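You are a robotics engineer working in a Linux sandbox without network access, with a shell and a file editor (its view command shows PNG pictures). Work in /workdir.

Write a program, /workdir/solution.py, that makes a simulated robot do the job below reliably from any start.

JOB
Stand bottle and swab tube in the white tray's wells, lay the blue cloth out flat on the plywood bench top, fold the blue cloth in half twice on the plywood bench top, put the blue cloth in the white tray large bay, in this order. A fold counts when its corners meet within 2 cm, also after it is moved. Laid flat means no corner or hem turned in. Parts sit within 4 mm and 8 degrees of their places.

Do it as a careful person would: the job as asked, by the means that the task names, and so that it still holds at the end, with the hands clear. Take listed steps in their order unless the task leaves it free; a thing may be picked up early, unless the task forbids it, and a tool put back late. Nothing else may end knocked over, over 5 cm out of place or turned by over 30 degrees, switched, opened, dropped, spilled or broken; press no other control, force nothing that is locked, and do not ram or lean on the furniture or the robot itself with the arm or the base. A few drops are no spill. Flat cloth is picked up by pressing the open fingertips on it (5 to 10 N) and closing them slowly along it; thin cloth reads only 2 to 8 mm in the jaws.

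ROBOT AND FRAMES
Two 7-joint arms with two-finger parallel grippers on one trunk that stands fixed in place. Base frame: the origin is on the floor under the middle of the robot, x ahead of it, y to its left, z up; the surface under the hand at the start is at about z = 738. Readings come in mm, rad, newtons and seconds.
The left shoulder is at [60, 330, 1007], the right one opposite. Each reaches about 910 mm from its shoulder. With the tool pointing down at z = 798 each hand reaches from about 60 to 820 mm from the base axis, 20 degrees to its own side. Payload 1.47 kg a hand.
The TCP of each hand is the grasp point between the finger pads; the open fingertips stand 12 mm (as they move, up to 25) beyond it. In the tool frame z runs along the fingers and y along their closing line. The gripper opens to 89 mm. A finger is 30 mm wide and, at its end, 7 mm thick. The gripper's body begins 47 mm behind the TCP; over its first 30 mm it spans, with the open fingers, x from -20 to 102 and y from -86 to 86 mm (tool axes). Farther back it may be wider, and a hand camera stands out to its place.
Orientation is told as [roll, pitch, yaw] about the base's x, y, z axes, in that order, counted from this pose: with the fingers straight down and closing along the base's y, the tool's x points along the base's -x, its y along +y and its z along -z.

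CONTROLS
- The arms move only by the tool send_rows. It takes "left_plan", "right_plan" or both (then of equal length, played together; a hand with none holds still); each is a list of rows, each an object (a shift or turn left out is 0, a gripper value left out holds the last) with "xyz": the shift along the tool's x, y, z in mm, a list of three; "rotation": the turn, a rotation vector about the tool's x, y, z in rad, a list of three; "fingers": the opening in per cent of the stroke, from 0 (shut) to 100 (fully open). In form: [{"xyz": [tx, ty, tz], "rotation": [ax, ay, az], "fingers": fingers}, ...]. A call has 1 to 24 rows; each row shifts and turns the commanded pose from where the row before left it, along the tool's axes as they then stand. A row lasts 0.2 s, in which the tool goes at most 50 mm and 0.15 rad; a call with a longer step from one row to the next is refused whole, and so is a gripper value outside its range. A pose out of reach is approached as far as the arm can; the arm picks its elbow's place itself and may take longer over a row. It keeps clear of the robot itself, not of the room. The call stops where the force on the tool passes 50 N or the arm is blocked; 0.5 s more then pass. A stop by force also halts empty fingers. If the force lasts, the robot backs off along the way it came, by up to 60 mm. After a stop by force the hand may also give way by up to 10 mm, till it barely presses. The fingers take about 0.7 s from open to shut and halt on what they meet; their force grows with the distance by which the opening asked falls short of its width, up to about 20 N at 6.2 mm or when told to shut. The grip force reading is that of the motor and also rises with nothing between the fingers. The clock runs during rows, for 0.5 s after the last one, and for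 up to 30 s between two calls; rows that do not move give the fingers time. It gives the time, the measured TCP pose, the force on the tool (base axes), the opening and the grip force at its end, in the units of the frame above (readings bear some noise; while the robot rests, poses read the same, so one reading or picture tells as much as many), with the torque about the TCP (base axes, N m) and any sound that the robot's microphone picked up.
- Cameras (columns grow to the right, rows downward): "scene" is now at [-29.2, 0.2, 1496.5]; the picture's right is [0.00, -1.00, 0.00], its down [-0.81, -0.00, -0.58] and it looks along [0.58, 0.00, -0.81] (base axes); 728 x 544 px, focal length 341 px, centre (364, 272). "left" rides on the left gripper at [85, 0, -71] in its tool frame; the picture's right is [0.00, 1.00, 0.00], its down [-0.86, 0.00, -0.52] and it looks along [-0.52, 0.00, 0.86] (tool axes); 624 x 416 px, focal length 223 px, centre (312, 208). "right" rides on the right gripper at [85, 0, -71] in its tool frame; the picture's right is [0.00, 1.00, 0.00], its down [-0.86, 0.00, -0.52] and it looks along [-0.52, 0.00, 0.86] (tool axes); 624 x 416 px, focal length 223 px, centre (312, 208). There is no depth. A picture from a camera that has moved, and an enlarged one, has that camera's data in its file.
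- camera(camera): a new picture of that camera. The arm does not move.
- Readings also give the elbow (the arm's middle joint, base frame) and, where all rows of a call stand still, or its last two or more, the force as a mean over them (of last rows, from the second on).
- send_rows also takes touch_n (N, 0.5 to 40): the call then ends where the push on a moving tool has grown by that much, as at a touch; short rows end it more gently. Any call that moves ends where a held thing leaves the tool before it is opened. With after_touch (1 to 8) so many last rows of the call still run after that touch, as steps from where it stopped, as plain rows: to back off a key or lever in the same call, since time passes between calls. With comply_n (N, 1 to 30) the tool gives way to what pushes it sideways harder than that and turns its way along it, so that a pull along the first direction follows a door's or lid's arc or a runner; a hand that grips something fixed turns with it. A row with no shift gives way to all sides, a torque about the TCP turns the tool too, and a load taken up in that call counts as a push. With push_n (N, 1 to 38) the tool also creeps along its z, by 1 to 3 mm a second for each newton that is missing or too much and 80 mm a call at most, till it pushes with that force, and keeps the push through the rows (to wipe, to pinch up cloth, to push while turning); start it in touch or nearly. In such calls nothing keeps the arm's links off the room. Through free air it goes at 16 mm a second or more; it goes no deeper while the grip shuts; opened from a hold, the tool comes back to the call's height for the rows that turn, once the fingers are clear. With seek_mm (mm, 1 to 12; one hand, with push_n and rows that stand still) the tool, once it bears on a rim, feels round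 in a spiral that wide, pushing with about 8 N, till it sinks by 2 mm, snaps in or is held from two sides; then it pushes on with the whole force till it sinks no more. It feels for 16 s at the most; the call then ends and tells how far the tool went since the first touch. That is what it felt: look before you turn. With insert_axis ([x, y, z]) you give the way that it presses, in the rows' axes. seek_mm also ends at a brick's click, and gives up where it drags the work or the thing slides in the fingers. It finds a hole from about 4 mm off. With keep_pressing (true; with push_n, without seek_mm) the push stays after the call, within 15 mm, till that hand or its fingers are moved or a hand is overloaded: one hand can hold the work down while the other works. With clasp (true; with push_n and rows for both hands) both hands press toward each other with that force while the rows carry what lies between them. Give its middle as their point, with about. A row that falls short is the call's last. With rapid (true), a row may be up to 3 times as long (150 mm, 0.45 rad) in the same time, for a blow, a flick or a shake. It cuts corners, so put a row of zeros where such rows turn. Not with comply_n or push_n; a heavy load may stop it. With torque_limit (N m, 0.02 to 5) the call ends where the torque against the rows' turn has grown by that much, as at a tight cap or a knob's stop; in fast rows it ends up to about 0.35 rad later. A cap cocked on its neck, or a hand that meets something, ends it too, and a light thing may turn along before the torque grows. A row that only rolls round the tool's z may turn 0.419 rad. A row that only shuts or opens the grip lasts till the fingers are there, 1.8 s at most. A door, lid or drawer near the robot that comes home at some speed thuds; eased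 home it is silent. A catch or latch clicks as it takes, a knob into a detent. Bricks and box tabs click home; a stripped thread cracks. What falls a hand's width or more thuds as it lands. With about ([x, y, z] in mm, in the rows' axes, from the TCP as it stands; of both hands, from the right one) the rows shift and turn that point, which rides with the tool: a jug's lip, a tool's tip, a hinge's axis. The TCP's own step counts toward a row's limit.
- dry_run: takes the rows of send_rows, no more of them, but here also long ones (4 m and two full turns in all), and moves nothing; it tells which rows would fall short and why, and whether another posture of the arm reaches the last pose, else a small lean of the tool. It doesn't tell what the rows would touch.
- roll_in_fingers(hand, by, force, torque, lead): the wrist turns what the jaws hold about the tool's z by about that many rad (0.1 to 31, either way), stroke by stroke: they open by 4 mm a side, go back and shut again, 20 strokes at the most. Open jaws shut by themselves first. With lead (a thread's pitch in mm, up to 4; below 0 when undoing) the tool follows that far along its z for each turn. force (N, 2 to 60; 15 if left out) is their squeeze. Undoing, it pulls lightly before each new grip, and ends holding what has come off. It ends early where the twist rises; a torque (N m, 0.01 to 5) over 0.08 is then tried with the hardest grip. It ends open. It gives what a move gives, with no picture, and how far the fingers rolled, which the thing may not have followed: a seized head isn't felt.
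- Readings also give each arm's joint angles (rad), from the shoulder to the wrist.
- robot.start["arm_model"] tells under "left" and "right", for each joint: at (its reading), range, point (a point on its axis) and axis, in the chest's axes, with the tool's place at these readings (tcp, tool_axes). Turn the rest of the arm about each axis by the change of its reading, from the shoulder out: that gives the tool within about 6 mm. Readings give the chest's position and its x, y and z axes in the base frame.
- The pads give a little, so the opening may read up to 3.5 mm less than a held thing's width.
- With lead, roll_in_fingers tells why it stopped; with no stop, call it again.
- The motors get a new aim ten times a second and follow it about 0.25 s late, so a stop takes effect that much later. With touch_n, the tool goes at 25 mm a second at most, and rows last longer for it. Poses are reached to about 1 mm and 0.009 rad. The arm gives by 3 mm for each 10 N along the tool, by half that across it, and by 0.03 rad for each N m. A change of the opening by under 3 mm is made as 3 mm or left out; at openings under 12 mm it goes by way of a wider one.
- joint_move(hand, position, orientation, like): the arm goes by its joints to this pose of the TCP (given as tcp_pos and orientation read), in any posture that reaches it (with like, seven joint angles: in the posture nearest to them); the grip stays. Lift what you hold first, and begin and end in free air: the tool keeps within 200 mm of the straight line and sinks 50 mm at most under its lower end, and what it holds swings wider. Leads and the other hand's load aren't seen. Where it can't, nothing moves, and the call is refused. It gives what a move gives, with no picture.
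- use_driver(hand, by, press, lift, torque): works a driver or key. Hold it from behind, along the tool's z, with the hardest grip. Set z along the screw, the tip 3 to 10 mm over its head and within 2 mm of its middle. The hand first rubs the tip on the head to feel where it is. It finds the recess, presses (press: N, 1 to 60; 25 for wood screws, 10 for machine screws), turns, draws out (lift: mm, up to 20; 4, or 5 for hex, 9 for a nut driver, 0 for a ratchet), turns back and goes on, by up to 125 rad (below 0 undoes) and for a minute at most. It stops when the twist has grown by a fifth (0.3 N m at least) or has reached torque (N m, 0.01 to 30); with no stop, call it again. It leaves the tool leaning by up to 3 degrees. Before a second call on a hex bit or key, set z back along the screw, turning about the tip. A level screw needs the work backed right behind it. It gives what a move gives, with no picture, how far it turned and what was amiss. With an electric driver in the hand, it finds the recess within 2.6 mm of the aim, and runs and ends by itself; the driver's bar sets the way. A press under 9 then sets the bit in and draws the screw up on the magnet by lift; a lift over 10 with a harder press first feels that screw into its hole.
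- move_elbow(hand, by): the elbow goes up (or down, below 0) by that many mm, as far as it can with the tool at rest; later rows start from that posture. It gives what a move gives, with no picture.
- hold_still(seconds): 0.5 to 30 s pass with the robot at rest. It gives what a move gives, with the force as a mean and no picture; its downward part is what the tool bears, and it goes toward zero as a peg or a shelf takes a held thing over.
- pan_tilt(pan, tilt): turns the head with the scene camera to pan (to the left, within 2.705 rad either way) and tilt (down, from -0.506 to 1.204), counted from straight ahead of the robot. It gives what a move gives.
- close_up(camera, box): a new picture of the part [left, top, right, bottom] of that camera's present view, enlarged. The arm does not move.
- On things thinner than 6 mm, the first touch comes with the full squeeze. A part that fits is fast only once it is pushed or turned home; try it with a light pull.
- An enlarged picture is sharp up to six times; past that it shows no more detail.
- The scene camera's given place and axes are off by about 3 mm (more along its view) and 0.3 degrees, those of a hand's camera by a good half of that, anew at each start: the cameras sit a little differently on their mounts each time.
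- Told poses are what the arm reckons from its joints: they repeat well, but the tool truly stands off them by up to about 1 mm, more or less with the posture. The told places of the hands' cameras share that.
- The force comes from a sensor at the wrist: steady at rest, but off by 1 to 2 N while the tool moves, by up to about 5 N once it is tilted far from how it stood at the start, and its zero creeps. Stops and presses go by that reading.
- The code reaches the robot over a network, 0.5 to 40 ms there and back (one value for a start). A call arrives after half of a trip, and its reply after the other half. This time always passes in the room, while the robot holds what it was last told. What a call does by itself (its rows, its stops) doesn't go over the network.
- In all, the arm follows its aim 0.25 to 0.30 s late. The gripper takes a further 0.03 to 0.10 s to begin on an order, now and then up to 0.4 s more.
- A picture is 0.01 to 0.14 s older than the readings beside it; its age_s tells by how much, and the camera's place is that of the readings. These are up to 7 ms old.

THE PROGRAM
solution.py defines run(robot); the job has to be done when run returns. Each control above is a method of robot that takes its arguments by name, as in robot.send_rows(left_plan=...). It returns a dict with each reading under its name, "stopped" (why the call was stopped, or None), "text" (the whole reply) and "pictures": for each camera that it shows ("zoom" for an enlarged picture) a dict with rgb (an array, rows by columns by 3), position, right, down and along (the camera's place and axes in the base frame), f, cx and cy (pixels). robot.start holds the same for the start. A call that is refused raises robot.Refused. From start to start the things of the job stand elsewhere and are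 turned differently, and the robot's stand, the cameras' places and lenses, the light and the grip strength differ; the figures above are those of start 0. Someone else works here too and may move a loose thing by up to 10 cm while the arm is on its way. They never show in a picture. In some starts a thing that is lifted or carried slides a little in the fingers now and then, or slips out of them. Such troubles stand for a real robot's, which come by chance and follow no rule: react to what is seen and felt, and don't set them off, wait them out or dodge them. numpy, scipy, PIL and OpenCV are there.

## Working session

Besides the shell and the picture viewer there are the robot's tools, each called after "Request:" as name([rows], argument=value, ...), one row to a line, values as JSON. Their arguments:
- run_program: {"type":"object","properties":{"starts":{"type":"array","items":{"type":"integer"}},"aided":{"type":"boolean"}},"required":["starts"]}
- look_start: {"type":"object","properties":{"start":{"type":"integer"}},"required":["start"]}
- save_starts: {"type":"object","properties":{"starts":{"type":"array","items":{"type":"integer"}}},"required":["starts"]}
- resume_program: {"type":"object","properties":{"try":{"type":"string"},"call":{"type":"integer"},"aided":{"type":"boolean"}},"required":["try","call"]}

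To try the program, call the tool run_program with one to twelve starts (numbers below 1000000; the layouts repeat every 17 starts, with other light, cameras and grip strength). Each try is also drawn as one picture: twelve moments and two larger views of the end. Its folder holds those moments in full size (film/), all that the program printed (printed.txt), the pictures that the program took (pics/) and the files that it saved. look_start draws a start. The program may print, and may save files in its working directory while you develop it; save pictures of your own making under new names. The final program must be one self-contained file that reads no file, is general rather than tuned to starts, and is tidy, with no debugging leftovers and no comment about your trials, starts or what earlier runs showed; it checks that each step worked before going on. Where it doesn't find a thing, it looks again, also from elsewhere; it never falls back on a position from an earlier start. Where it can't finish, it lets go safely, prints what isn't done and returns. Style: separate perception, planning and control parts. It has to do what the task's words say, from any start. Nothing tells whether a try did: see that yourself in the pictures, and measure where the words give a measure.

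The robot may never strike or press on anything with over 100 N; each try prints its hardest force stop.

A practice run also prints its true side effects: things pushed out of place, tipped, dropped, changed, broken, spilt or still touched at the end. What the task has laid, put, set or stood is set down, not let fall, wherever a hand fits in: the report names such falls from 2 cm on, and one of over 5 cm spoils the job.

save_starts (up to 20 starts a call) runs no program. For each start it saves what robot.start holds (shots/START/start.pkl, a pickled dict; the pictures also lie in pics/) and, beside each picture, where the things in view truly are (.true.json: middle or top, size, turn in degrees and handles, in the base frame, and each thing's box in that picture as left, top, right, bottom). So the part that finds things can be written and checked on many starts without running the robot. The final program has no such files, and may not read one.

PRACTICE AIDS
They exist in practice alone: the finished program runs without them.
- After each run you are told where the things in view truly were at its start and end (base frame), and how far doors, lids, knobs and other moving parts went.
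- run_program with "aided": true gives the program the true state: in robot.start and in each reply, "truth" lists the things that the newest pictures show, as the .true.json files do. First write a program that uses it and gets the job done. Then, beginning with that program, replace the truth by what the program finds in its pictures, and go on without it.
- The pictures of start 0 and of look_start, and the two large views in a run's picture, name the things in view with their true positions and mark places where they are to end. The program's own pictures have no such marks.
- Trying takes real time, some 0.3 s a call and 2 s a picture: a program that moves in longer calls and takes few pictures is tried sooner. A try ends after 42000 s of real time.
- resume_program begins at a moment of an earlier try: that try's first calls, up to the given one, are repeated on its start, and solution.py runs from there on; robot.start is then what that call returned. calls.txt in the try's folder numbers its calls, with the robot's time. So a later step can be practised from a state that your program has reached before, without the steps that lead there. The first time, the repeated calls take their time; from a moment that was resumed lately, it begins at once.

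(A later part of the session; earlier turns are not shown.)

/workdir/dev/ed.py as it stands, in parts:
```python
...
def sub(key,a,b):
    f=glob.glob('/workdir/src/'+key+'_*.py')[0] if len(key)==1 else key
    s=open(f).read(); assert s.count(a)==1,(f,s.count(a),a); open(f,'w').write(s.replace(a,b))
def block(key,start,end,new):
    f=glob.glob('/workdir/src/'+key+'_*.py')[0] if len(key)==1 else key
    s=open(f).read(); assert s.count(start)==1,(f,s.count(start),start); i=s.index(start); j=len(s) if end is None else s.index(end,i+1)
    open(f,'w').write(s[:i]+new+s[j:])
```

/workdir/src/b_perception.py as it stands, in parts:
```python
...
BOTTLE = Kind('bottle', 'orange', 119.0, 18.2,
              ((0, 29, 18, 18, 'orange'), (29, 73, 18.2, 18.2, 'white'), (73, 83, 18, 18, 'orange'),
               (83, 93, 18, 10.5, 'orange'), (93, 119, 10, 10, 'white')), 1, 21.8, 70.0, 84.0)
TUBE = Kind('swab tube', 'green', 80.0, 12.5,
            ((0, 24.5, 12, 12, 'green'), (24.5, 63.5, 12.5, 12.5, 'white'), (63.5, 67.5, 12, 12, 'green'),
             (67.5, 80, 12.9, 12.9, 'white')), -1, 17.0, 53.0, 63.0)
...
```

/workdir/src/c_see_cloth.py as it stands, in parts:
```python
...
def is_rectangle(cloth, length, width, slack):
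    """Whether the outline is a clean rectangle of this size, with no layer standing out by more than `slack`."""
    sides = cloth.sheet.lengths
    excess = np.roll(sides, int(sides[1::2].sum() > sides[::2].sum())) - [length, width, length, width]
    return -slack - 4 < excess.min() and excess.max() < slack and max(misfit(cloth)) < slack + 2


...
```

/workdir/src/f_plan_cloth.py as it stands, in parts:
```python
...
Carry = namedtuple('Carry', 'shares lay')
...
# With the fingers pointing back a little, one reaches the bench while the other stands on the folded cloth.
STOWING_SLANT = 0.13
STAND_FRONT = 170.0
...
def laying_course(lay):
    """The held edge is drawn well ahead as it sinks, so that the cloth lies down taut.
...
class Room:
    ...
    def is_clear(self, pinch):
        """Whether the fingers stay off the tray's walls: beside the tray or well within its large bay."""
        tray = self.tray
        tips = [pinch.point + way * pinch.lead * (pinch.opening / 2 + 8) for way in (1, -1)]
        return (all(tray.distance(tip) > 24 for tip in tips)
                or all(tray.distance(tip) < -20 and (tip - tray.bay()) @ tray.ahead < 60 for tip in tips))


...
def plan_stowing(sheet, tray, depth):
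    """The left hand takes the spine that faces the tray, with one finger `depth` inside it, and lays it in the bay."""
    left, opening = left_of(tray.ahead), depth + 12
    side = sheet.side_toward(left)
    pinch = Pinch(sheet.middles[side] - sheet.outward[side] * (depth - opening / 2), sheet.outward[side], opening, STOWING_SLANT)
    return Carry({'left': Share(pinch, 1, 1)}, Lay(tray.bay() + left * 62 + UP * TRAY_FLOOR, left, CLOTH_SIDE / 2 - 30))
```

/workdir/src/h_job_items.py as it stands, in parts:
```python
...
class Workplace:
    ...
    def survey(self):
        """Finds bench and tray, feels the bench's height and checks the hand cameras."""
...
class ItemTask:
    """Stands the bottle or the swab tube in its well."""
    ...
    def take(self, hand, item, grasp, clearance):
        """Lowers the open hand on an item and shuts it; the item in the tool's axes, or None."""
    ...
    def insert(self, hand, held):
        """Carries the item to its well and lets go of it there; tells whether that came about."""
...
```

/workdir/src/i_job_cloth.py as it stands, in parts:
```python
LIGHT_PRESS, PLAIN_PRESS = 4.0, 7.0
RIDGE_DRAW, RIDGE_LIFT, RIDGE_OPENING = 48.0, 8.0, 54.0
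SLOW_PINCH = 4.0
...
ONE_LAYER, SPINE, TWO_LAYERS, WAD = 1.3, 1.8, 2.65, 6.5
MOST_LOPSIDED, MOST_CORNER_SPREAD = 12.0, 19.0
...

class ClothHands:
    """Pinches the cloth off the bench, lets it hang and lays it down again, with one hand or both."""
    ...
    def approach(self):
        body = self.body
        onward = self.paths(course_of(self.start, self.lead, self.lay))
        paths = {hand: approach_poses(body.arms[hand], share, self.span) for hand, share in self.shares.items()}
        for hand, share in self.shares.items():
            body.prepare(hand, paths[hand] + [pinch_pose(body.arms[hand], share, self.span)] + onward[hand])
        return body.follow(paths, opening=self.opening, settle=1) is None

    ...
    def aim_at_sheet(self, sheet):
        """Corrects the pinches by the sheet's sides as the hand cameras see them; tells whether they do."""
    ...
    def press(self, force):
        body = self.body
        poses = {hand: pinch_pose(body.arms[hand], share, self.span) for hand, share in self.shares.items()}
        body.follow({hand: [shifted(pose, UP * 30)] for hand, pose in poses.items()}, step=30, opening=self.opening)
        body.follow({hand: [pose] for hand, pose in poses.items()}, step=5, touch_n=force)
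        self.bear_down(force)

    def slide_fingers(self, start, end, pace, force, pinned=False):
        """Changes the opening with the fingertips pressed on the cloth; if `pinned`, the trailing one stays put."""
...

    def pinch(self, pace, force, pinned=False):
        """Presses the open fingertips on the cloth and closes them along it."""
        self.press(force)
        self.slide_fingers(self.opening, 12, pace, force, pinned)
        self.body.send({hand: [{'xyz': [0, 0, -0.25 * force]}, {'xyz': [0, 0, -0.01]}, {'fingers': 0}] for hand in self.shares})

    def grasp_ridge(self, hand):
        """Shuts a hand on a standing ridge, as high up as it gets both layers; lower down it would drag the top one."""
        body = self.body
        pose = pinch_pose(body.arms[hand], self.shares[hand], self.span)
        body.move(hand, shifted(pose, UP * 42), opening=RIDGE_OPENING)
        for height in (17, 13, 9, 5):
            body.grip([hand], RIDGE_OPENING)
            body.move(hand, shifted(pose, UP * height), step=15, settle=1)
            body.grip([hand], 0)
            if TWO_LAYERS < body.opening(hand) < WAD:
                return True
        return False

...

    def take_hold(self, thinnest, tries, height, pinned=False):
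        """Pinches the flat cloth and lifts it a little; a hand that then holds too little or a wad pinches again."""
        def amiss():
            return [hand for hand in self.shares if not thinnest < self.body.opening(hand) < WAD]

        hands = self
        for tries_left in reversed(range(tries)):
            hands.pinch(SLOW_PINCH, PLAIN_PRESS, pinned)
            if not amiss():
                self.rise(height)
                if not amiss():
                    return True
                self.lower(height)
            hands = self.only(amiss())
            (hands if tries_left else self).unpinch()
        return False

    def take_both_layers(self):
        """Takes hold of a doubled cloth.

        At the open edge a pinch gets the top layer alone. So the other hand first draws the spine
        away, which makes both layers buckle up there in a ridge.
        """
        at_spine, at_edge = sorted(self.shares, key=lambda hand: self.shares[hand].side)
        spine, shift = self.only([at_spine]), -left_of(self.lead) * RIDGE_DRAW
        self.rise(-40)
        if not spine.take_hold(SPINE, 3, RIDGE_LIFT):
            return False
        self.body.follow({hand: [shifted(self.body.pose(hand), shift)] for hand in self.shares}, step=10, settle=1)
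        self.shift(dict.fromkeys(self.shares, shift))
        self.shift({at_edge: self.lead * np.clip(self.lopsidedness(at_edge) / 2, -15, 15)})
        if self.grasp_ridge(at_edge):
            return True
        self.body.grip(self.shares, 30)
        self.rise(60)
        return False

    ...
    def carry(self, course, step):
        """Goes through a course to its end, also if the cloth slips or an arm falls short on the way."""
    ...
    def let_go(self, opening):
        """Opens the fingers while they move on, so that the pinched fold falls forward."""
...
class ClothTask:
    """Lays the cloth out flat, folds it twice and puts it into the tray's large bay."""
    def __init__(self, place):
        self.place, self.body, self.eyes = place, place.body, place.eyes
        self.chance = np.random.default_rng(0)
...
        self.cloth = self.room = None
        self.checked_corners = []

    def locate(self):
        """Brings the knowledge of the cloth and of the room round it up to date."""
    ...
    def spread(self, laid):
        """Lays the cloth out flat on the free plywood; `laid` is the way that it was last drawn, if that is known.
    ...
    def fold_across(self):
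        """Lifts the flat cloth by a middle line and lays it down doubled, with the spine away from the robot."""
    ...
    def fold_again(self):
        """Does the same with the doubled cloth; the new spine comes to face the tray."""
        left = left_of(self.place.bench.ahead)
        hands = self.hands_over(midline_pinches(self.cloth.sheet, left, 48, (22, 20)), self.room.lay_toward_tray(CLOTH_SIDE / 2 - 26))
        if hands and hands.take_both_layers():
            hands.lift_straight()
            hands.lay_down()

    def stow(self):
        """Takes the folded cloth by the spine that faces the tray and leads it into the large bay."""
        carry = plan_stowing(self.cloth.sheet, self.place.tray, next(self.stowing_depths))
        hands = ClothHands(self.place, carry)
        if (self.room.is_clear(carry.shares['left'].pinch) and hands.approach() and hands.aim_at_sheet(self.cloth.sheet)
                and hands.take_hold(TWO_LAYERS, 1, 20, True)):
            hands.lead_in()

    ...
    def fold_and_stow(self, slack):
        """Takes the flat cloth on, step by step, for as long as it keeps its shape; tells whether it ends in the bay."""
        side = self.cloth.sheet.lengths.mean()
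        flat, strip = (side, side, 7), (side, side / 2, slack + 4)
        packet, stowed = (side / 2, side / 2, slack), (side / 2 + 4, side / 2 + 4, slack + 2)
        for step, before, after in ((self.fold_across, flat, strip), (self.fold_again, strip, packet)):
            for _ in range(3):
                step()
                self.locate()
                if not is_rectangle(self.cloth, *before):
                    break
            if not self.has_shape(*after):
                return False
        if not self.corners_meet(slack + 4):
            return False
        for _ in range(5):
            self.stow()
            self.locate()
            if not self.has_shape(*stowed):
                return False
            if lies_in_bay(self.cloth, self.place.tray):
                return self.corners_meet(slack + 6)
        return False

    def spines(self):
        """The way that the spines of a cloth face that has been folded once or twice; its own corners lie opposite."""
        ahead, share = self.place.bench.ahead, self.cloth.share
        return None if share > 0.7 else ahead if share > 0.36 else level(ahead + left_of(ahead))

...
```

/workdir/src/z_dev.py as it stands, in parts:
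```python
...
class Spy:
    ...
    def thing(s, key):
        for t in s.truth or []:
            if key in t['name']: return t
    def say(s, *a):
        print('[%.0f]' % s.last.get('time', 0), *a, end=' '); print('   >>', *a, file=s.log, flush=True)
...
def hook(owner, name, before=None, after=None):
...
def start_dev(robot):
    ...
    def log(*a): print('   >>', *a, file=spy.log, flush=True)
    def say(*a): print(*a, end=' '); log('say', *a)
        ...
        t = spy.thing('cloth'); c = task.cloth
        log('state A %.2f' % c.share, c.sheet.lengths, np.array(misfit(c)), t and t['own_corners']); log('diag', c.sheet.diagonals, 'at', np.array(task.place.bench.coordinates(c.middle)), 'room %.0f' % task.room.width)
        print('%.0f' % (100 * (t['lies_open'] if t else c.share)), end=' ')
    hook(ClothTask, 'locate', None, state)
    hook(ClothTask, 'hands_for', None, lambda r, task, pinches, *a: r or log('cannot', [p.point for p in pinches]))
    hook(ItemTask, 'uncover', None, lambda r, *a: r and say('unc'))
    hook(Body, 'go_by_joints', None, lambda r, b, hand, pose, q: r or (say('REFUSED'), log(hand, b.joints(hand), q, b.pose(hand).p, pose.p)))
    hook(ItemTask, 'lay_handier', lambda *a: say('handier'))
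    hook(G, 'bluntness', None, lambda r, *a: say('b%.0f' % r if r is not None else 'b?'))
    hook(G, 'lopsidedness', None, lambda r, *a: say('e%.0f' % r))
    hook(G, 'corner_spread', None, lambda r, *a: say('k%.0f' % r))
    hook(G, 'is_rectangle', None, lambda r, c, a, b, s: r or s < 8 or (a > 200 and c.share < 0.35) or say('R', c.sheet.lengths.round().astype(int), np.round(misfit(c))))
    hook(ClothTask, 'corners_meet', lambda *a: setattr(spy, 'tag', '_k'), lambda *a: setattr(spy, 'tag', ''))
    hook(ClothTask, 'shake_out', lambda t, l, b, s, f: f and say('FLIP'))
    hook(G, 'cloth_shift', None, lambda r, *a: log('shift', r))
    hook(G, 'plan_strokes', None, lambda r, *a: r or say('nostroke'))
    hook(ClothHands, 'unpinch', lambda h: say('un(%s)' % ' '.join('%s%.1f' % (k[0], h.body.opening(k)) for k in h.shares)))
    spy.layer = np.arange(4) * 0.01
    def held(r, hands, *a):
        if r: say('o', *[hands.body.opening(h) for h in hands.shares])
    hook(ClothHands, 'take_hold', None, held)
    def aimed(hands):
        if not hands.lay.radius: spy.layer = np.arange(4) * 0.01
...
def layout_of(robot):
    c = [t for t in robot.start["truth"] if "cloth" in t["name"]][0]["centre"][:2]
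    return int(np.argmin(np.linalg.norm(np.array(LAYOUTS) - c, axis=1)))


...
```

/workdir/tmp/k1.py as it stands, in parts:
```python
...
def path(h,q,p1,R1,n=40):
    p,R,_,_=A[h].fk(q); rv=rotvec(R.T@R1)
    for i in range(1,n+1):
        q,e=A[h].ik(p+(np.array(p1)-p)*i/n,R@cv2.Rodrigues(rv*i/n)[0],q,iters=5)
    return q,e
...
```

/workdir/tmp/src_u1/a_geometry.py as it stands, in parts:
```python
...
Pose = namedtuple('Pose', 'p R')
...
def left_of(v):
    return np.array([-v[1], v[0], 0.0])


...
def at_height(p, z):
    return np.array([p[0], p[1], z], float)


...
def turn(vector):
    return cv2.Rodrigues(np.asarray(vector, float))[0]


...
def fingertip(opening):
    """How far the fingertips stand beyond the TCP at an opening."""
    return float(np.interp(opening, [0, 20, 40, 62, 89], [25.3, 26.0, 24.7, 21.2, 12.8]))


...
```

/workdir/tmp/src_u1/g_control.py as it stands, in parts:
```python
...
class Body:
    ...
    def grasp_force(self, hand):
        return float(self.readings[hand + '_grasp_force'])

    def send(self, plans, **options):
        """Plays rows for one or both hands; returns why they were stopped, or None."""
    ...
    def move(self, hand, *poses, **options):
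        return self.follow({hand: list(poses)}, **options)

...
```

Request:
run_program(starts=[204,221,200,203,210,214,217,218,219,220,222,223], aided=true)

```text
start 204: the program ran to its end; ended at 782 s after 444 calls; force stops 0; side effects: none; picture: runs/077_start204/film.png
truly, at the start (base frame, mm): orange cleaner bottle middle [381.0, -198.0, 757.0], turned -98.0 degrees; green swab tube middle [392.0, -288.0, 751.0], turned -100.0 degrees; blue cloth middle [565.0, -233.0, 760.0], its own corners [[686.0, -295.0, 739.0], [641.0, -213.0, 739.0], [492.0, -171.0, 742.0], [517.0, -290.0, 759.0]], 27% lying open; plywood bench top top [669.0, 214.0, 738.0], turned -89.0 degrees; white tray large bay top [434.0, 308.0, 742.0], turned -89.0 degrees; white cleaning tray middle [471.0, 309.0, 753.0], turned -89.0 degrees
truly, at the end (base frame, mm): orange cleaner bottle middle [583.0, 366.0, 803.0], turned -77.0 degrees; green swab tube middle [585.0, 258.0, 783.0], turned -11.0 degrees; blue cloth middle [441.0, 299.0, 745.0], its own corners [[363.0, 213.0, 745.0], [368.0, 221.0, 743.0], [369.0, 217.0, 744.0], [367.0, 214.0, 745.0]], 27% lying open; plywood bench top top [669.0, 214.0, 738.0], turned -89.0 degrees; white tray large bay top [434.0, 308.0, 742.0], turned -89.0 degrees; white cleaning tray middle [472.0, 309.0, 753.0], turned -89.0 degrees
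[69] Bslip [86] Bslip REFUSED 27 s 31 p 75 p 96 D 100 b3 b2 100 b4 b6 100 b3 b2 100 b4 b6 100 z2 diag 472 463 fold1 o 2.3 2.1 e3 e-1 49 G1 (-1 -2) (2 -4) fold2 
 I20 4.4/7 un(r4.4) 50 G1 (0 -2) (2 -3) fold2 
 I16 3.2/12 un(r3.2) 50 G1 (0 -2) (1 -3) fold2 
 I12 o 3.7 e2 25 G2=9 
 T 0.2 run o 3.7 28N 27 d1 
 T 0.27 run o 3.7 28N 26 d1 
 T 0.13 run o 4.4 9N 26 d1 
 T 0.2 run o 4.4 9N 26 d0 
 T 0.27 run o 3.7 28N 26 d1 
 T 0.13 run o 3.7 28N 27 G3=10 d2

start 221: the program ran to its end; ended at 676 s after 379 calls; force stops 0; side effects: none; picture: runs/077_start221/film.png
truly, at the start (base frame, mm): orange cleaner bottle middle [381.0, -198.0, 757.0], turned -98.0 degrees; green swab tube middle [392.0, -288.0, 751.0], turned -100.0 degrees; blue cloth middle [565.0, -233.0, 760.0], its own corners [[686.0, -295.0, 739.0], [641.0, -213.0, 739.0], [492.0, -171.0, 742.0], [517.0, -290.0, 759.0]], 27% lying open; plywood bench top top [669.0, 214.0, 738.0], turned -89.0 degrees; white tray large bay top [434.0, 308.0, 742.0], turned -89.0 degrees; white cleaning tray middle [471.0, 309.0, 753.0], turned -89.0 degrees
truly, at the end (base frame, mm): orange cleaner bottle middle [584.0, 366.0, 803.0], turned -82.0 degrees; green swab tube middle [587.0, 259.0, 783.0], turned -17.0 degrees; blue cloth middle [429.0, 299.0, 745.0], its own corners [[349.0, 215.0, 746.0], [353.0, 216.0, 745.0], [358.0, 219.0, 744.0], [355.0, 219.0, 743.0]], 27% lying open; plywood bench top top [669.0, 214.0, 738.0], turned -89.0 degrees; white tray large bay top [435.0, 309.0, 742.0], turned -89.0 degrees; white cleaning tray middle [472.0, 309.0, 753.0], turned -89.0 degrees
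27 s 49 p 75 p 98 D 99 b3 b4 99 b6 b4 99 z6 diag 472 466 fold1 o 2.3 2.3 e-6 e2 52 G1 (5 -1) (2 -5) fold2 
 I20 4.1/10 un(r4.1) 49 G1 (3 1) (1 -6) fold2 
 I16 3.2/6 un(r3.2) 49 G1 (4 1) (2 -5) fold2 
 I12 o 2.3 e2 28 G2=13 
 T 0.2 run o 4.3 8N 27 d1 
 T 0.27 run o 3.2 28N 28 d1 
 T 0.13 run o 3.5 28N 27 d1 
 T 0.2 run o 3.5 28N 27 d1 
 T 0.27 run o 4.3 10N 27 d1 
 T 0.13 run o 3.5 28N 27 G3=10 d2

start 200: the program ran to its end; ended at 704 s after 378 calls; force stops 0; side effects: none; picture: runs/077_start200/film.png
truly, at the start (base frame, mm): orange cleaner bottle middle [476.0, -141.0, 756.0], turned -92.0 degrees; green swab tube middle [454.0, -210.0, 750.0], turned -75.0 degrees; blue cloth middle [639.0, -135.0, 757.0], its own corners [[770.0, -172.0, 738.0], [710.0, -98.0, 738.0], [558.0, -88.0, 738.0], [600.0, -204.0, 744.0]], 28% lying open; plywood bench top top [658.0, 326.0, 737.0], turned -78.0 degrees; white tray large bay top [410.0, 375.0, 741.0], turned -78.0 degrees; white cleaning tray middle [447.0, 383.0, 752.0], turned -78.0 degrees
truly, at the end (base frame, mm): orange cleaner bottle middle [547.0, 459.0, 803.0], turned -64.0 degrees; green swab tube middle [569.0, 353.0, 783.0], turned -70.0 degrees; blue cloth middle [415.0, 376.0, 744.0], its own corners [[352.0, 288.0, 743.0], [350.0, 286.0, 757.0], [355.0, 282.0, 744.0], [360.0, 281.0, 742.0]], 27% lying open; plywood bench top top [658.0, 326.0, 737.0], turned -78.0 degrees; white tray large bay top [410.0, 375.0, 741.0], turned -78.0 degrees; white cleaning tray middle [447.0, 383.0, 752.0], turned -78.0 degrees
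28 s 31 p 48 p 61 p 83 D 88 p 98 D 97 b8 b1 97 b0 b3 99 z12 diag 471 467 fold1 o 2.4 2.4 e1 e2 50 G1 (4 3) (5 4) fold2 
 I16 3.3/11 un(r3.3) 50 G1 (4 3) (4 3) fold2 
 I12 3.3/6 un(r3.3) 50 G1 (4 3) (4 4) fold2 
 I20 o 3.3 e0 27 G2=26 
 T 0.27 run o 2.7 28N 27 d1 
 T 0.13 run o 3.3 28N 27 d1 
 T 0.2 run o 3.9 10N 27 G3=19 d4

start 203: the program ran to its end; ended at 544 s after 289 calls; force stops 0; side effects: none; picture: runs/077_start203/film.png
truly, at the start (base frame, mm): orange cleaner bottle middle [400.0, -189.0, 758.0], turned -94.0 degrees; green swab tube middle [409.0, -248.0, 753.0], turned -84.0 degrees; blue cloth middle [558.0, -215.0, 761.0], its own corners [[684.0, -268.0, 741.0], [632.0, -189.0, 741.0], [481.0, -158.0, 743.0], [515.0, -276.0, 759.0]], 27% lying open; plywood bench top top [631.0, 238.0, 740.0], turned -85.0 degrees; white tray large bay top [391.0, 316.0, 744.0], turned -85.0 degrees; white cleaning tray middle [427.0, 320.0, 754.0], turned -85.0 degrees
truly, at the end (base frame, mm): orange cleaner bottle middle [534.0, 387.0, 803.0], turned -16.0 degrees; green swab tube middle [543.0, 283.0, 784.0], turned -31.0 degrees; blue cloth middle [439.0, 16.0, 744.0], its own corners [[329.0, -49.0, 741.0], [334.0, -43.0, 741.0], [470.0, -110.0, 741.0], [478.0, -105.0, 745.0]], 32% lying open; plywood bench top top [631.0, 238.0, 740.0], turned -85.0 degrees; white tray large bay top [392.0, 322.0, 744.0], turned -85.0 degrees; white cleaning tray middle [428.0, 325.0, 754.0], turned -85.0 degrees
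28 s 43 p 65 p 95 D 99 b1 b2 99 b6 b1 99 z9 diag 474 463 fold1 o 2.3 2.0 e0 e6 51 G1 (-1 -0) (2 -11) fold2 
 I16 2.3/5 un(r2.3) 49 G1 (-2 -1) (1 -10) fold2 
 I12 0.0/23 un(r0.0) 50 G1 (-2 -1) (1 -10) fold2 
 I20 o 3.5 e-1 32 G2=159 R [152 234 231 196] [31. 71.]

start 210: the program ran to its end; ended at 949 s after 525 calls; force stops 0; side effects: none; picture: runs/077_start210/film.png
truly, at the start (base frame, mm): orange cleaner bottle middle [508.0, -157.0, 752.0], turned -86.0 degrees; green swab tube middle [486.0, -221.0, 746.0], turned -71.0 degrees; blue cloth middle [656.0, -151.0, 754.0], its own corners [[784.0, -202.0, 734.0], [731.0, -123.0, 734.0], [580.0, -96.0, 734.0], [609.0, -219.0, 737.0]], 28% lying open; plywood bench top top [723.0, 304.0, 734.0], turned -84.0 degrees; white tray large bay top [482.0, 379.0, 737.0], turned -84.0 degrees; white cleaning tray middle [519.0, 383.0, 748.0], turned -84.0 degrees
truly, at the end (base frame, mm): orange cleaner bottle middle [628.0, 448.0, 798.0], turned -64.0 degrees; green swab tube middle [639.0, 341.0, 778.0], turned 25.0 degrees; blue cloth middle [485.0, 370.0, 740.0], its own corners [[415.0, 278.0, 739.0], [422.0, 284.0, 738.0], [421.0, 278.0, 739.0], [416.0, 278.0, 739.0]], 27% lying open; plywood bench top top [723.0, 304.0, 734.0], turned -84.0 degrees; white tray large bay top [483.0, 378.0, 737.0], turned -84.0 degrees; white cleaning tray middle [520.0, 382.0, 748.0], turned -84.0 degrees
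unc [64] Bslip [84] Bslip 25 s 44 s 57 p 99 D 100 b3 b0 100 b3 b9 100 b3 b1 100 b3 b9 100 p 95 D 100 b4 b0 100 b3 b4 100 z10 diag 476 469 fold1 o 2.5 2.5 e4 e6 51 G1 (0 -2) (-2 -4) fold2 
 I20 2.8/25 un(r2.8) 50 G1 (0 -2) (-2 -3) fold2 
 I16 3.9/6 un(r3.9) 49 G1 (0 -2) (-3 -3) fold2 
 I12 o 3.6 e-3 27 G2=11 
 T 0.2 run o 3.1 25N 27 d1 
 T 0.27 run o 4.8 7N 27 d1 
 T 0.13 run o 3.6 25N 27 d1 
 T 0.2 run o 3.6 25N 27 d1 
 T 0.27 run o 3.6 25N 27 d1 
 T 0.13 run o 3.6 25N 27 G3=9 d3

start 214: the program ran to its end; ended at 1499 s after 838 calls; force stops 0; side effects: none; picture: runs/077_start214/film.png
truly, at the start (base frame, mm): orange cleaner bottle middle [450.0, -218.0, 759.0], turned -93.0 degrees; green swab tube middle [457.0, -297.0, 753.0], turned -68.0 degrees; blue cloth middle [591.0, -226.0, 763.0], its own corners [[718.0, -275.0, 742.0], [664.0, -198.0, 742.0], [514.0, -174.0, 742.0], [546.0, -292.0, 750.0]], 27% lying open; plywood bench top top [648.0, 229.0, 741.0], turned -83.0 degrees; white tray large bay top [406.0, 299.0, 745.0], turned -83.0 degrees; white cleaning tray middle [442.0, 304.0, 755.0], turned -83.0 degrees
truly, at the end (base frame, mm): orange cleaner bottle middle [544.0, 368.0, 804.0], turned -86.0 degrees; green swab tube middle [557.0, 265.0, 785.0], turned -87.0 degrees; blue cloth middle [411.0, 290.0, 748.0], its own corners [[342.0, 198.0, 751.0], [352.0, 199.0, 745.0], [350.0, 198.0, 746.0], [344.0, 197.0, 747.0]], 27% lying open; plywood bench top top [648.0, 229.0, 741.0], turned -83.0 degrees; white tray large bay top [406.0, 299.0, 745.0], turned -83.0 degrees; white cleaning tray middle [442.0, 304.0, 755.0], turned -83.0 degrees
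unc 24 s 37 p 51 p 72 p un(l2.4 r1.2) 70 p 86 D 90 p 93 D 98 b4 b2 98 b21 b2 99 b22 b3 99 b1 b0 100 p 94 D 99 b18 b0 100 b0 b0 100 b18 b0 100 b1 b0 100 FLIP p 100 D 99 b1 b1 99 b5 b15 100 b7 b16 100 b0 b1 100 p 98 D 99 b7 b11 99 b3 b1 99 z16 diag 474 460 fold1 o 2.0 2.4 e4 e4 53 G1 (1 1) (-5 -12) fold2 
 I16 2.7/28 un(r2.7) 49 G1 (1 1) (-8 -11) fold2 
 I12 0.0/23 un(r0.0) 50 G1 (1 1) (-8 -11) fold2 
 I20 o 2.0 e3 26 G2=11 
 T 0.27 run o 2.7 28N 26 d1 
 T 0.13 run o 3.6 10N 26 d1 
 T 0.2 run o 3.2 28N 26 d1 
 T 0.27 run o 4.4 8N 26 d1 
 T 0.13 run o 3.2 28N 26 d1 
 T 0.2 run o 4.4 7N 27 G3=12 d2

start 217: the program ran to its end; ended at 756 s after 397 calls; force stops 0; side effects: none; picture: runs/077_start217/film.png
truly, at the start (base frame, mm): orange cleaner bottle middle [476.0, -141.0, 756.0], turned -92.0 degrees; green swab tube middle [454.0, -210.0, 750.0], turned -75.0 degrees; blue cloth middle [639.0, -135.0, 757.0], its own corners [[770.0, -172.0, 738.0], [710.0, -98.0, 738.0], [558.0, -88.0, 738.0], [600.0, -204.0, 744.0]], 28% lying open; plywood bench top top [658.0, 326.0, 737.0], turned -78.0 degrees; white tray large bay top [410.0, 375.0, 741.0], turned -78.0 degrees; white cleaning tray middle [447.0, 383.0, 752.0], turned -78.0 degrees
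truly, at the end (base frame, mm): orange cleaner bottle middle [548.0, 460.0, 803.0], turned -60.0 degrees; green swab tube middle [570.0, 353.0, 783.0], turned -72.0 degrees; blue cloth middle [467.0, 87.0, 740.0], its own corners [[399.0, 9.0, 738.0], [417.0, -14.0, 739.0], [417.0, -13.0, 738.0], [411.0, -6.0, 738.0]], 26% lying open; plywood bench top top [658.0, 326.0, 737.0], turned -78.0 degrees; white tray large bay top [410.0, 375.0, 741.0], turned -78.0 degrees; white cleaning tray middle [447.0, 383.0, 752.0], turned -78.0 degrees
28 s 34 p 56 p 89 D 89 p 97 D 99 b2 b6 99 b6 b4 100 z14 diag 474 462 fold1 o 2.5 2.5 e1 e6 50 G1 (3 -4) (0 -5) fold2 
 I16 3.2/5 un(r3.2) 50 G1 (2 -4) (-1 -5) fold2 
 I12 3.5/5 un(r3.5) 49 G1 (2 -4) (0 -5) fold2 
 I20 un(r8.5) o 4.0 e2 26 G2=9 
 T 0.27 run un(l0.8) 27 d3 
 T 0.13 run un(l0.8) 26 d3 
 T 0.2 run un(l1.2) 27 d1 
 T 0.27 run un(l0.0) 27 d2 
 T 0.13 run un(l0.8) 27 d1 
 T 0.2 run un(l1.5) 26 d17

start 218: the program ran to its end; ended at 668 s after 366 calls; force stops 0; side effects: none; picture: runs/077_start218/film.png
truly, at the start (base frame, mm): orange cleaner bottle middle [352.0, -143.0, 749.0], turned -85.0 degrees; green swab tube middle [388.0, -241.0, 743.0], turned -87.0 degrees; blue cloth middle [559.0, -216.0, 752.0], its own corners [[680.0, -276.0, 731.0], [634.0, -194.0, 731.0], [485.0, -154.0, 734.0], [512.0, -273.0, 751.0]], 27% lying open; plywood bench top top [656.0, 233.0, 730.0], turned -88.0 degrees; white tray large bay top [420.0, 324.0, 734.0], turned -88.0 degrees; white cleaning tray middle [457.0, 326.0, 745.0], turned -88.0 degrees
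truly, at the end (base frame, mm): orange cleaner bottle middle [568.0, 383.0, 795.0], turned -74.0 degrees; green swab tube middle [573.0, 275.0, 776.0], turned -9.0 degrees; blue cloth middle [415.0, 319.0, 737.0], its own corners [[335.0, 237.0, 737.0], [343.0, 238.0, 736.0], [337.0, 241.0, 735.0], [338.0, 237.0, 738.0]], 26% lying open; plywood bench top top [656.0, 233.0, 730.0], turned -88.0 degrees; white tray large bay top [420.0, 324.0, 734.0], turned -88.0 degrees; white cleaning tray middle [457.0, 326.0, 745.0], turned -88.0 degrees
27 s 29 p 41 p 64 p 92 D 97 b0 b5 93 b0 b0 98 z13 diag 468 456 fold1 o 2.4 2.4 e-3 e-7 53 G1 (1 0) (-0 1) fold2 
 I12 4.0/7 un(r4.0) 49 G1 (0 0) (-1 -0) fold2 
 I20 2.9/21 un(r2.9) 49 G1 (0 0) (0 0) fold2 
 I16 o 2.9 e1 26 G2=10 
 T 0.13 run o 4.0 6N 26 d0 
 T 0.2 run o 4.3 5N 27 d0 
 T 0.27 run o 3.6 20N 26 d1 
 T 0.13 run o 3.6 20N 26 G3=8 d4

start 219: the program ran to its end; ended at 735 s after 392 calls; force stops 0; side effects: none; picture: runs/077_start219/film.png
truly, at the start (base frame, mm): orange cleaner bottle middle [358.0, -112.0, 751.0], turned -103.0 degrees; green swab tube middle [355.0, -205.0, 745.0], turned -83.0 degrees; blue cloth middle [518.0, -154.0, 753.0], its own corners [[634.0, -227.0, 733.0], [596.0, -140.0, 733.0], [452.0, -79.0, 737.0], [460.0, -209.0, 740.0]], 28% lying open; plywood bench top top [666.0, 281.0, 732.0], turned -94.0 degrees; white tray large bay top [442.0, 399.0, 736.0], turned -94.0 degrees; white cleaning tray middle [480.0, 396.0, 747.0], turned -94.0 degrees
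truly, at the end (base frame, mm): orange cleaner bottle middle [598.0, 441.0, 797.0], turned -71.0 degrees; green swab tube middle [589.0, 332.0, 778.0], turned -66.0 degrees; blue cloth middle [452.0, 387.0, 739.0], its own corners [[363.0, 314.0, 739.0], [368.0, 316.0, 738.0], [370.0, 312.0, 738.0], [370.0, 314.0, 737.0]], 27% lying open; plywood bench top top [666.0, 281.0, 732.0], turned -94.0 degrees; white tray large bay top [442.0, 399.0, 736.0], turned -94.0 degrees; white cleaning tray middle [480.0, 396.0, 747.0], turned -94.0 degrees; test monitor middle [623.0, -618.0, 829.0], turned -94.0 degrees
28 s 39 p 54 p 74 p 93 D 97 b8 b2 98 b1 b0 98 z12 diag 467 463 fold1 o 2.3 2.3 e6 e-4 52 G1 (-1 1) (2 -4) fold2 
 I20 2.3/28 un(r2.3) 49 G1 (-1 1) (1 -4) fold2 
 I16 3.2/4 un(r3.2) 49 G1 (-2 1) (1 -3) fold2 
 I12 o 3.2 e2 27 G2=9 
 T 0.2 run o 3.2 28N 26 d1 
 T 0.27 run o 3.9 9N 27 d0 
 T 0.13 run o 4.4 8N 27 d1 
 T 0.2 run o 3.9 10N 27 d1 
 T 0.27 run o 3.2 27N 27 d1 
 T 0.13 run o 3.9 9N 27 G3=7 d4

start 220: the program ran to its end; ended at 673 s after 348 calls; force stops 0; side effects: none; picture: runs/077_start220/film.png
truly, at the start (base frame, mm): orange cleaner bottle middle [400.0, -189.0, 758.0], turned -94.0 degrees; green swab tube middle [409.0, -248.0, 753.0], turned -84.0 degrees; blue cloth middle [558.0, -215.0, 761.0], its own corners [[684.0, -268.0, 741.0], [632.0, -189.0, 741.0], [481.0, -158.0, 743.0], [514.0, -277.0, 758.0]], 27% lying open; plywood bench top top [631.0, 238.0, 740.0], turned -85.0 degrees; white tray large bay top [391.0, 316.0, 744.0], turned -85.0 degrees; white cleaning tray middle [427.0, 320.0, 754.0], turned -85.0 degrees
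truly, at the end (base frame, mm): orange cleaner bottle middle [529.0, 383.0, 803.0], turned -17.0 degrees; green swab tube middle [533.0, 280.0, 784.0], turned -29.0 degrees; blue cloth middle [387.0, 330.0, 746.0], its own corners [[313.0, 247.0, 748.0], [316.0, 245.0, 748.0], [312.0, 252.0, 744.0], [311.0, 249.0, 748.0]], 26% lying open; plywood bench top top [631.0, 238.0, 740.0], turned -85.0 degrees; white tray large bay top [386.0, 324.0, 744.0], turned -87.0 degrees; white cleaning tray middle [422.0, 326.0, 754.0], turned -87.0 degrees
28 s 33 p 50 p 86 D 88 p 93 D 99 b2 b3 98 b0 b4 99 z8 diag 474 467 fold1 o 1.9 2.4 e0 e-2 53 G1 (3 3) (0 6) fold2 
 I16 4.1/10 un(r4.1) 49 G1 (4 2) (-1 6) fold2 
 I12 2.7/12 un(r2.7) 49 G1 (4 3) (-1 6) fold2 
 I20 o 3.2 e-0 26 G2=12 
 T 0.27 run o 2.7 29N 26 d0 
 T 0.13 run o 3.2 28N 26 G3=9 d5

start 222: the program ran to its end; ended at 702 s after 383 calls; force stops 0; side effects: none; picture: runs/077_start222/film.png
truly, at the start (base frame, mm): orange cleaner bottle middle [436.0, -287.0, 761.0], turned -100.0 degrees; green swab tube middle [441.0, -367.0, 756.0], turned -106.0 degrees; blue cloth middle [597.0, -334.0, 764.0], its own corners [[709.0, -410.0, 744.0], [674.0, -322.0, 744.0], [532.0, -265.0, 745.0], [542.0, -390.0, 755.0]], 26% lying open; plywood bench top top [752.0, 98.0, 743.0], turned -96.0 degrees; white tray large bay top [532.0, 220.0, 747.0], turned -96.0 degrees; white cleaning tray middle [568.0, 216.0, 757.0], turned -96.0 degrees
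truly, at the end (base frame, mm): orange cleaner bottle middle [677.0, 252.0, 805.0], turned -110.0 degrees; green swab tube middle [663.0, 150.0, 786.0], turned -90.0 degrees; blue cloth middle [532.0, 210.0, 749.0], its own corners [[445.0, 139.0, 751.0], [447.0, 143.0, 748.0], [444.0, 147.0, 747.0], [443.0, 143.0, 757.0]], 27% lying open; plywood bench top top [752.0, 98.0, 743.0], turned -96.0 degrees; white tray large bay top [527.0, 220.0, 747.0], turned -98.0 degrees; white cleaning tray middle [563.0, 216.0, 757.0], turned -98.0 degrees
26 s 41 p 70 p 96 D 100 b5 b7 100 b2 b4 100 z10 diag 471 467 fold1 o 2.5 2.5 e3 e-6 53 G1 (5 12) (-11 14) fold2 
 I16 3.7/8 un(r3.7) 50 G1 (6 11) (-11 14) fold2 
 I12 3.1/8 un(r3.1) 50 G1 (6 10) (-12 13) fold2 
 I20 o 3.7 e5 27 G2=14 
 T 0.27 run o 3.1 28N 27 d1 
 T 0.13 run o 3.1 28N 27 d1 
 T 0.2 run o 4.0 10N 26 d1 
 T 0.27 run o 4.3 8N 27 d1 
 T 0.13 run o 3.1 28N 26 d1 
 T 0.2 run o 4.0 9N 27 G3=11 d4

start 223: the program ran to its end; ended at 817 s after 451 calls; force stops 0; side effects: none; picture: runs/077_start223/film.png
truly, at the start (base frame, mm): orange cleaner bottle middle [427.0, -161.0, 760.0], turned -85.0 degrees; green swab tube middle [423.0, -218.0, 754.0], turned -91.0 degrees; blue cloth middle [579.0, -157.0, 762.0], its own corners [[704.0, -212.0, 742.0], [654.0, -131.0, 742.0], [504.0, -99.0, 742.0], [529.0, -219.0, 753.0]], 28% lying open; plywood bench top top [659.0, 296.0, 742.0], turned -86.0 degrees; white tray large bay top [422.0, 378.0, 745.0], turned -86.0 degrees; white cleaning tray middle [457.0, 381.0, 756.0], turned -86.0 degrees
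truly, at the end (base frame, mm): orange cleaner bottle middle [560.0, 439.0, 804.0], turned -59.0 degrees; green swab tube middle [568.0, 336.0, 785.0], turned -72.0 degrees; blue cloth middle [419.0, 376.0, 748.0], its own corners [[349.0, 289.0, 746.0], [347.0, 295.0, 746.0], [346.0, 289.0, 754.0], [347.0, 289.0, 753.0]], 26% lying open; plywood bench top top [659.0, 296.0, 742.0], turned -86.0 degrees; white tray large bay top [421.0, 378.0, 745.0], turned -86.0 degrees; white cleaning tray middle [457.0, 381.0, 756.0], turned -86.0 degrees
unc 23 s 44 p 62 p 96 D 97 b5 b9 97 b0 b0 99 b4 b9 99 b0 b1 99 p 98 D 100 b2 b1 100 b0 b4 100 z4 diag 477 470 fold1 o 2.0 2.5 e-1 e-4 50 G1 (0 -4) (2 -8) fold2 
 I12 4.0/5 un(r4.0) 49 G1 (-1 -3) (3 -8) fold2 
 I20 2.8/28 un(r2.8) 49 G1 (-1 -4) (2 -9) fold2 
 I16 o 3.5 e1 26 G2=13 
 T 0.13 run o 4.0 8N 26 d1 
 T 0.2 run o 3.2 28N 26 G3=10 d5
```

```bash
cd /workdir && cp tmp/sol_u1.py solution.py
```

```text
(no output)
```

```bash
cd /workdir && for r in 217 200; do echo == $r; awk '/ run l/{n++} n>=1 && n<=3' runs/077_start$r/log.txt | grep -A1 "push_n" | grep "left \[" | cut -c12-68 | paste - - - | cut -c1-170; done; python dev/view.py 3 420 $(for r in 217 200; do awk '/ run l/{n++; p=1} p && /camera left/{print $5; p=0}' runs/077_start$r/log.txt | awk -v r=$r '(r==217 && NR!=3 && NR!=4)||(r==200&&NR<=2){printf "runs/077_start%s/snap%03d_* ",r,$1}'; done)
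```

```text
== 217
 [446.1, 169.3, 766.8] F [-1.3, 1.7, 7.0] o 36.0 0.7 q [-	 [450.3, 158.3, 765.0] F [-1.0, 1.2, 3.6] o 13.2 6.1 q [-	 [450.3, 156.8, 760.8] F [-0.1, 1.2, 3.3] o 41.2 0.2 q
 [448.2, 167.0, 764.7] F [-1.4, 1.7, 7.6] o 36.5 0.7 q [-	 [451.8, 155.0, 764.2] F [-0.4, 1.6, 5.4] o 12.8 4.9 q [-	 [451.4, 155.6, 762.1] F [-0.1, 0.6, 4.6] o 40.8 0.9 q
 [447.2, 168.5, 765.7] F [-3.6, 1.9, 7.6] o 36.5 1.6 q [-	 [451.2, 156.2, 764.5] F [-0.6, 1.8, 6.3] o 11.5 1.4 q [-	 [451.2, 155.9, 761.4] F [-0.3, 1.1, 4.0] o 40.8 0.3 q
== 200
 [451.8, 166.7, 766.4] F [-2.4, 3.2, 10.3] o 36.9 1.6 q [	 [454.6, 155.1, 764.5] F [-0.5, 1.7, 3.6] o 12.3 0.8 q [-	 [455.5, 181.5, 764.5] F [-1.8, 1.3, 7.0] o 36.0 1.1 q
 [457.1, 169.6, 763.5] F [-0.8, 1.7, 5.5] o 11.1 0.9 q [-	 [463.5, 195.0, 765.6] F [-2.5, 1.8, 9.0] o 36.3 1.1 q [-	 [464.7, 183.5, 764.0] F [-1.0, 3.1, 5.9] o 12.0 1.0 q
```

View /workdir/tmp/a.png

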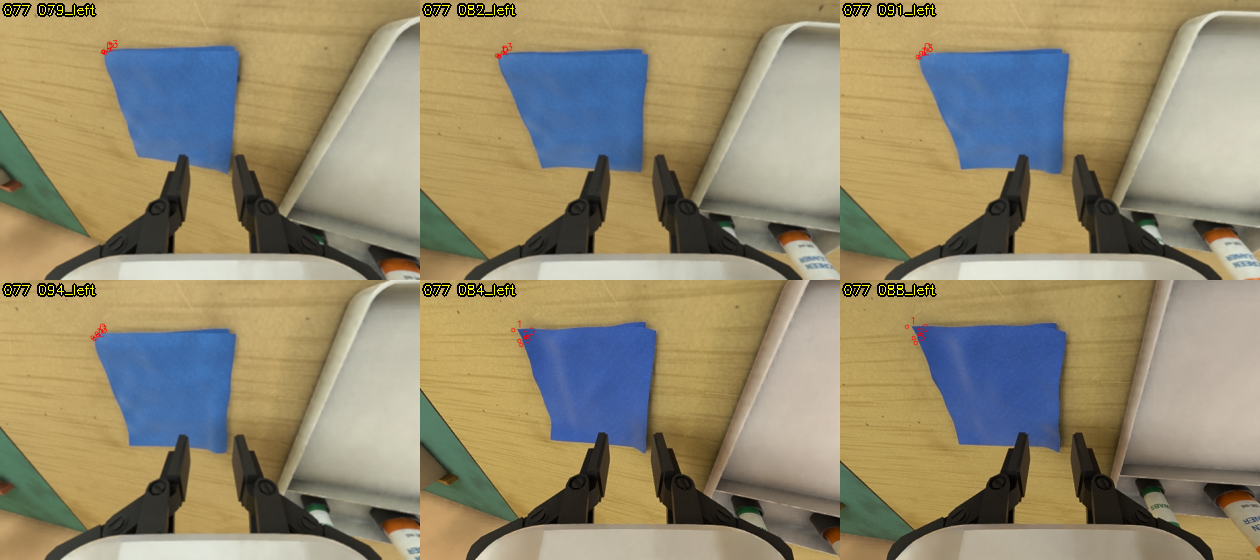

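```bash
cd /workdir && grep -c "def scoop" src/i_job_cloth.py; cp -r src tmp/src_v8; python - <<'E'
import sys; sys.path.insert(0,'dev')
from ed import *
block('i',"    def pinch(self, pace, force, pinned=False):","    def grasp_ridge(self, hand):",'''    def shut(self, force):
        """Takes this load off the fingertips and shuts them."""
        rows = [{'xyz': [0, 0, -0.25 * force]}, {'xyz': [0, 0, -0.01]}, {'fingers': 0}]
        self.body.send(dict.fromkeys(self.shares, rows))

    def pinch(self, pace=SLOW_PINCH, force=PLAIN_PRESS):
        """Presses the open fingertips on the cloth and closes them along it."""
        self.press(force)
        self.slide_fingers(self.opening, 12, pace, force)
        self.shut(force)

    def scoop(self, tilt, force):
        """Pinches a spine: one finger holds the cloth down while the other pushes from outside and, rising, turns it up."""
        (hand,), touching = self.shares, self.opening - SPINE_CLEARANCE - 4
        self.press(force)
        self.slide_fingers(self.opening, touching, SLOW_PINCH, force, True)
        pose, rotation = self.body.pose(hand), turn(-left_of(self.lead) * tilt)
        pivot = pose.p + pose.R[:, 2] * fingertip(touching) - self.lead * (touching / 2 + 2)
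        self.body.move(hand, Pose(pivot + rotation @ (pose.p - pivot), rotation @ pose.R), push_n=force)
        self.slide_fingers(touching, 12, SLOW_PINCH, force, True)
        self.shut(force)

''')
sub('i',"def take_hold(self, thinnest, tries, height, pinned=False):","def take_hold(self, thinnest, tries, height, take=pinch):")
sub('i',"            hands.pinch(SLOW_PINCH, PLAIN_PRESS, pinned)\n","            take(hands)\n")
sub('i',"        if not spine.take_hold(SPINE, 3, RIDGE_LIFT):","        if not (spine.take_hold(TWO_LAYERS, 3, RIDGE_LIFT) or spine.take_hold(SPINE, 2, RIDGE_LIFT)):")
sub('i',"48, (22, 20))","48, (22, 18))")
sub('f',"left, opening = left_of(tray.ahead), depth + 12","left, opening = left_of(tray.ahead), depth + SPINE_CLEARANCE")
sub('f',"STOWING_SLANT = 0.13","STOWING_SLANT, SPINE_CLEARANCE = 0.17, 12.0")
sub('i',"        self.stowing_depths = itertools.cycle((24, 30, 36))\n","")
sub('i',"    def stow(self):","    def stow(self, depth, tilt, force):")
sub('i',"next(self.stowing_depths))","depth)")
sub('i',"hands.take_hold(TWO_LAYERS, 1, 20, True))","hands.take_hold(TWO_LAYERS, 1, 20, lambda hands: hands.scoop(tilt, force)))")
sub('i',"""        for _ in range(5):
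            self.stow()
""","""        for scoop in SCOOPS:
            self.stow(*scoop)
""")
sub('i',"SPREADING_MOVES, FOLDING_ATTEMPTS = 20, 8","""# The ways to take the folded cloth, in turn: how deep inside its spine, with how much tilt, and how hard.
SCOOPS = (24, 0.26, 7), (24, 0, 7), (24, 0.26, 10), (28, 0.26, 10), (32, 0.26, 10)
SPREADING_MOVES, FOLDING_ATTEMPTS = 40, 8""")
sub('z',"lambda t, l, b, s, f: f and say('FLIP'))","lambda t, l, b, s, f: f and say('FLIP'))\n    QUIET = G.get('QUIET')")
sub('z',"say('b%.0f' % r if r is not None else 'b?'))","(log if r is not None and r < 8.5 else say)('b%.0f' % r if r is not None else 'b?'))")
sub('z',"lambda r, *a: say('e%.0f' % r))","lambda r, *a: say('e%.0f' % r) if abs(r) > 10 else log('say e%.0f' % r))")
E
cat > dev/x32.py <<'E'
SPREADING_MOVES = 16
def run(robot):
    spy, place = start_dev(robot); body = place.body; n = layout_of(robot)
    place.survey()
    for kind in (BOTTLE, TUBE): ItemTask(place, kind).run() or print('ITEMFAIL')
    task = ClothTask(place); task.locate(); left = left_of(place.bench.ahead)
    def own(): return np.array(spy.thing('cloth')['own_corners'])
    def offs():
        q = own()[np.argsort(spy.layer)]; q = q[1:] - q[0]; return np.r_[-q @ left, q @ left_of(left)]
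    hook(ClothHands, 'shut', lambda h, f: h.span == 0 and h.shares.get('left') and h.shares['left'].pinch.slant and print('j%.0f' % body.grasp_force('left'), end=' '))
    def trial(depth, tilt, force):
        if not is_rectangle(task.cloth, 168, 168, 25): return True
        before = offs(); carry = plan_stowing(task.cloth.sheet, place.tray, depth); sh = carry.shares['left']
        if not task.room.is_clear(sh.pinch): return True
        lay = carry.lay._replace(end=at_height(sh.pinch.point - left * 12, body.table)); hands = ClothHands(place, Carry({'left': sh}, lay))
        print('|T', depth, tilt, force, end=' ')
        ok = hands.approach() and hands.aim_at_sheet(task.cloth.sheet) and hands.take_hold(TWO_LAYERS, 1, 20, lambda h: h.scoop(tilt, force))
        if ok: hands.carry(laying_course(lay)[-1:], 15); hands.let_go(28)
        task.locate(); print('d%.0f' % np.abs(offs() - before).max(), end=' ')
        return ok
    for attempt in range(2):
        task.spread(task.spines() if attempt else None); task.fold_across(); task.locate()
        if not is_rectangle(task.cloth, 332, 166, 16): continue
        task.fold_again(); task.locate()
        r = [trial(24, 0, 7), trial(24, 0.26, 7)]
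        if not all(r):
            for v in ((24, 0, 7), (24, 0, 12), (24, 0.26, 10), (20, 0.4, 7), (28, 0.26, 10), (24, 0, 7)): trial(*v)
        print()
        if spy.last['time'] > 1000: break
plain_run = run
def run(robot):
    try: plain_run(robot)
    except Exception: print(traceback.format_exc()[-300:])
E
sh dev/mk.sh x32
```

```text
0
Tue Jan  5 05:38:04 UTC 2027
```

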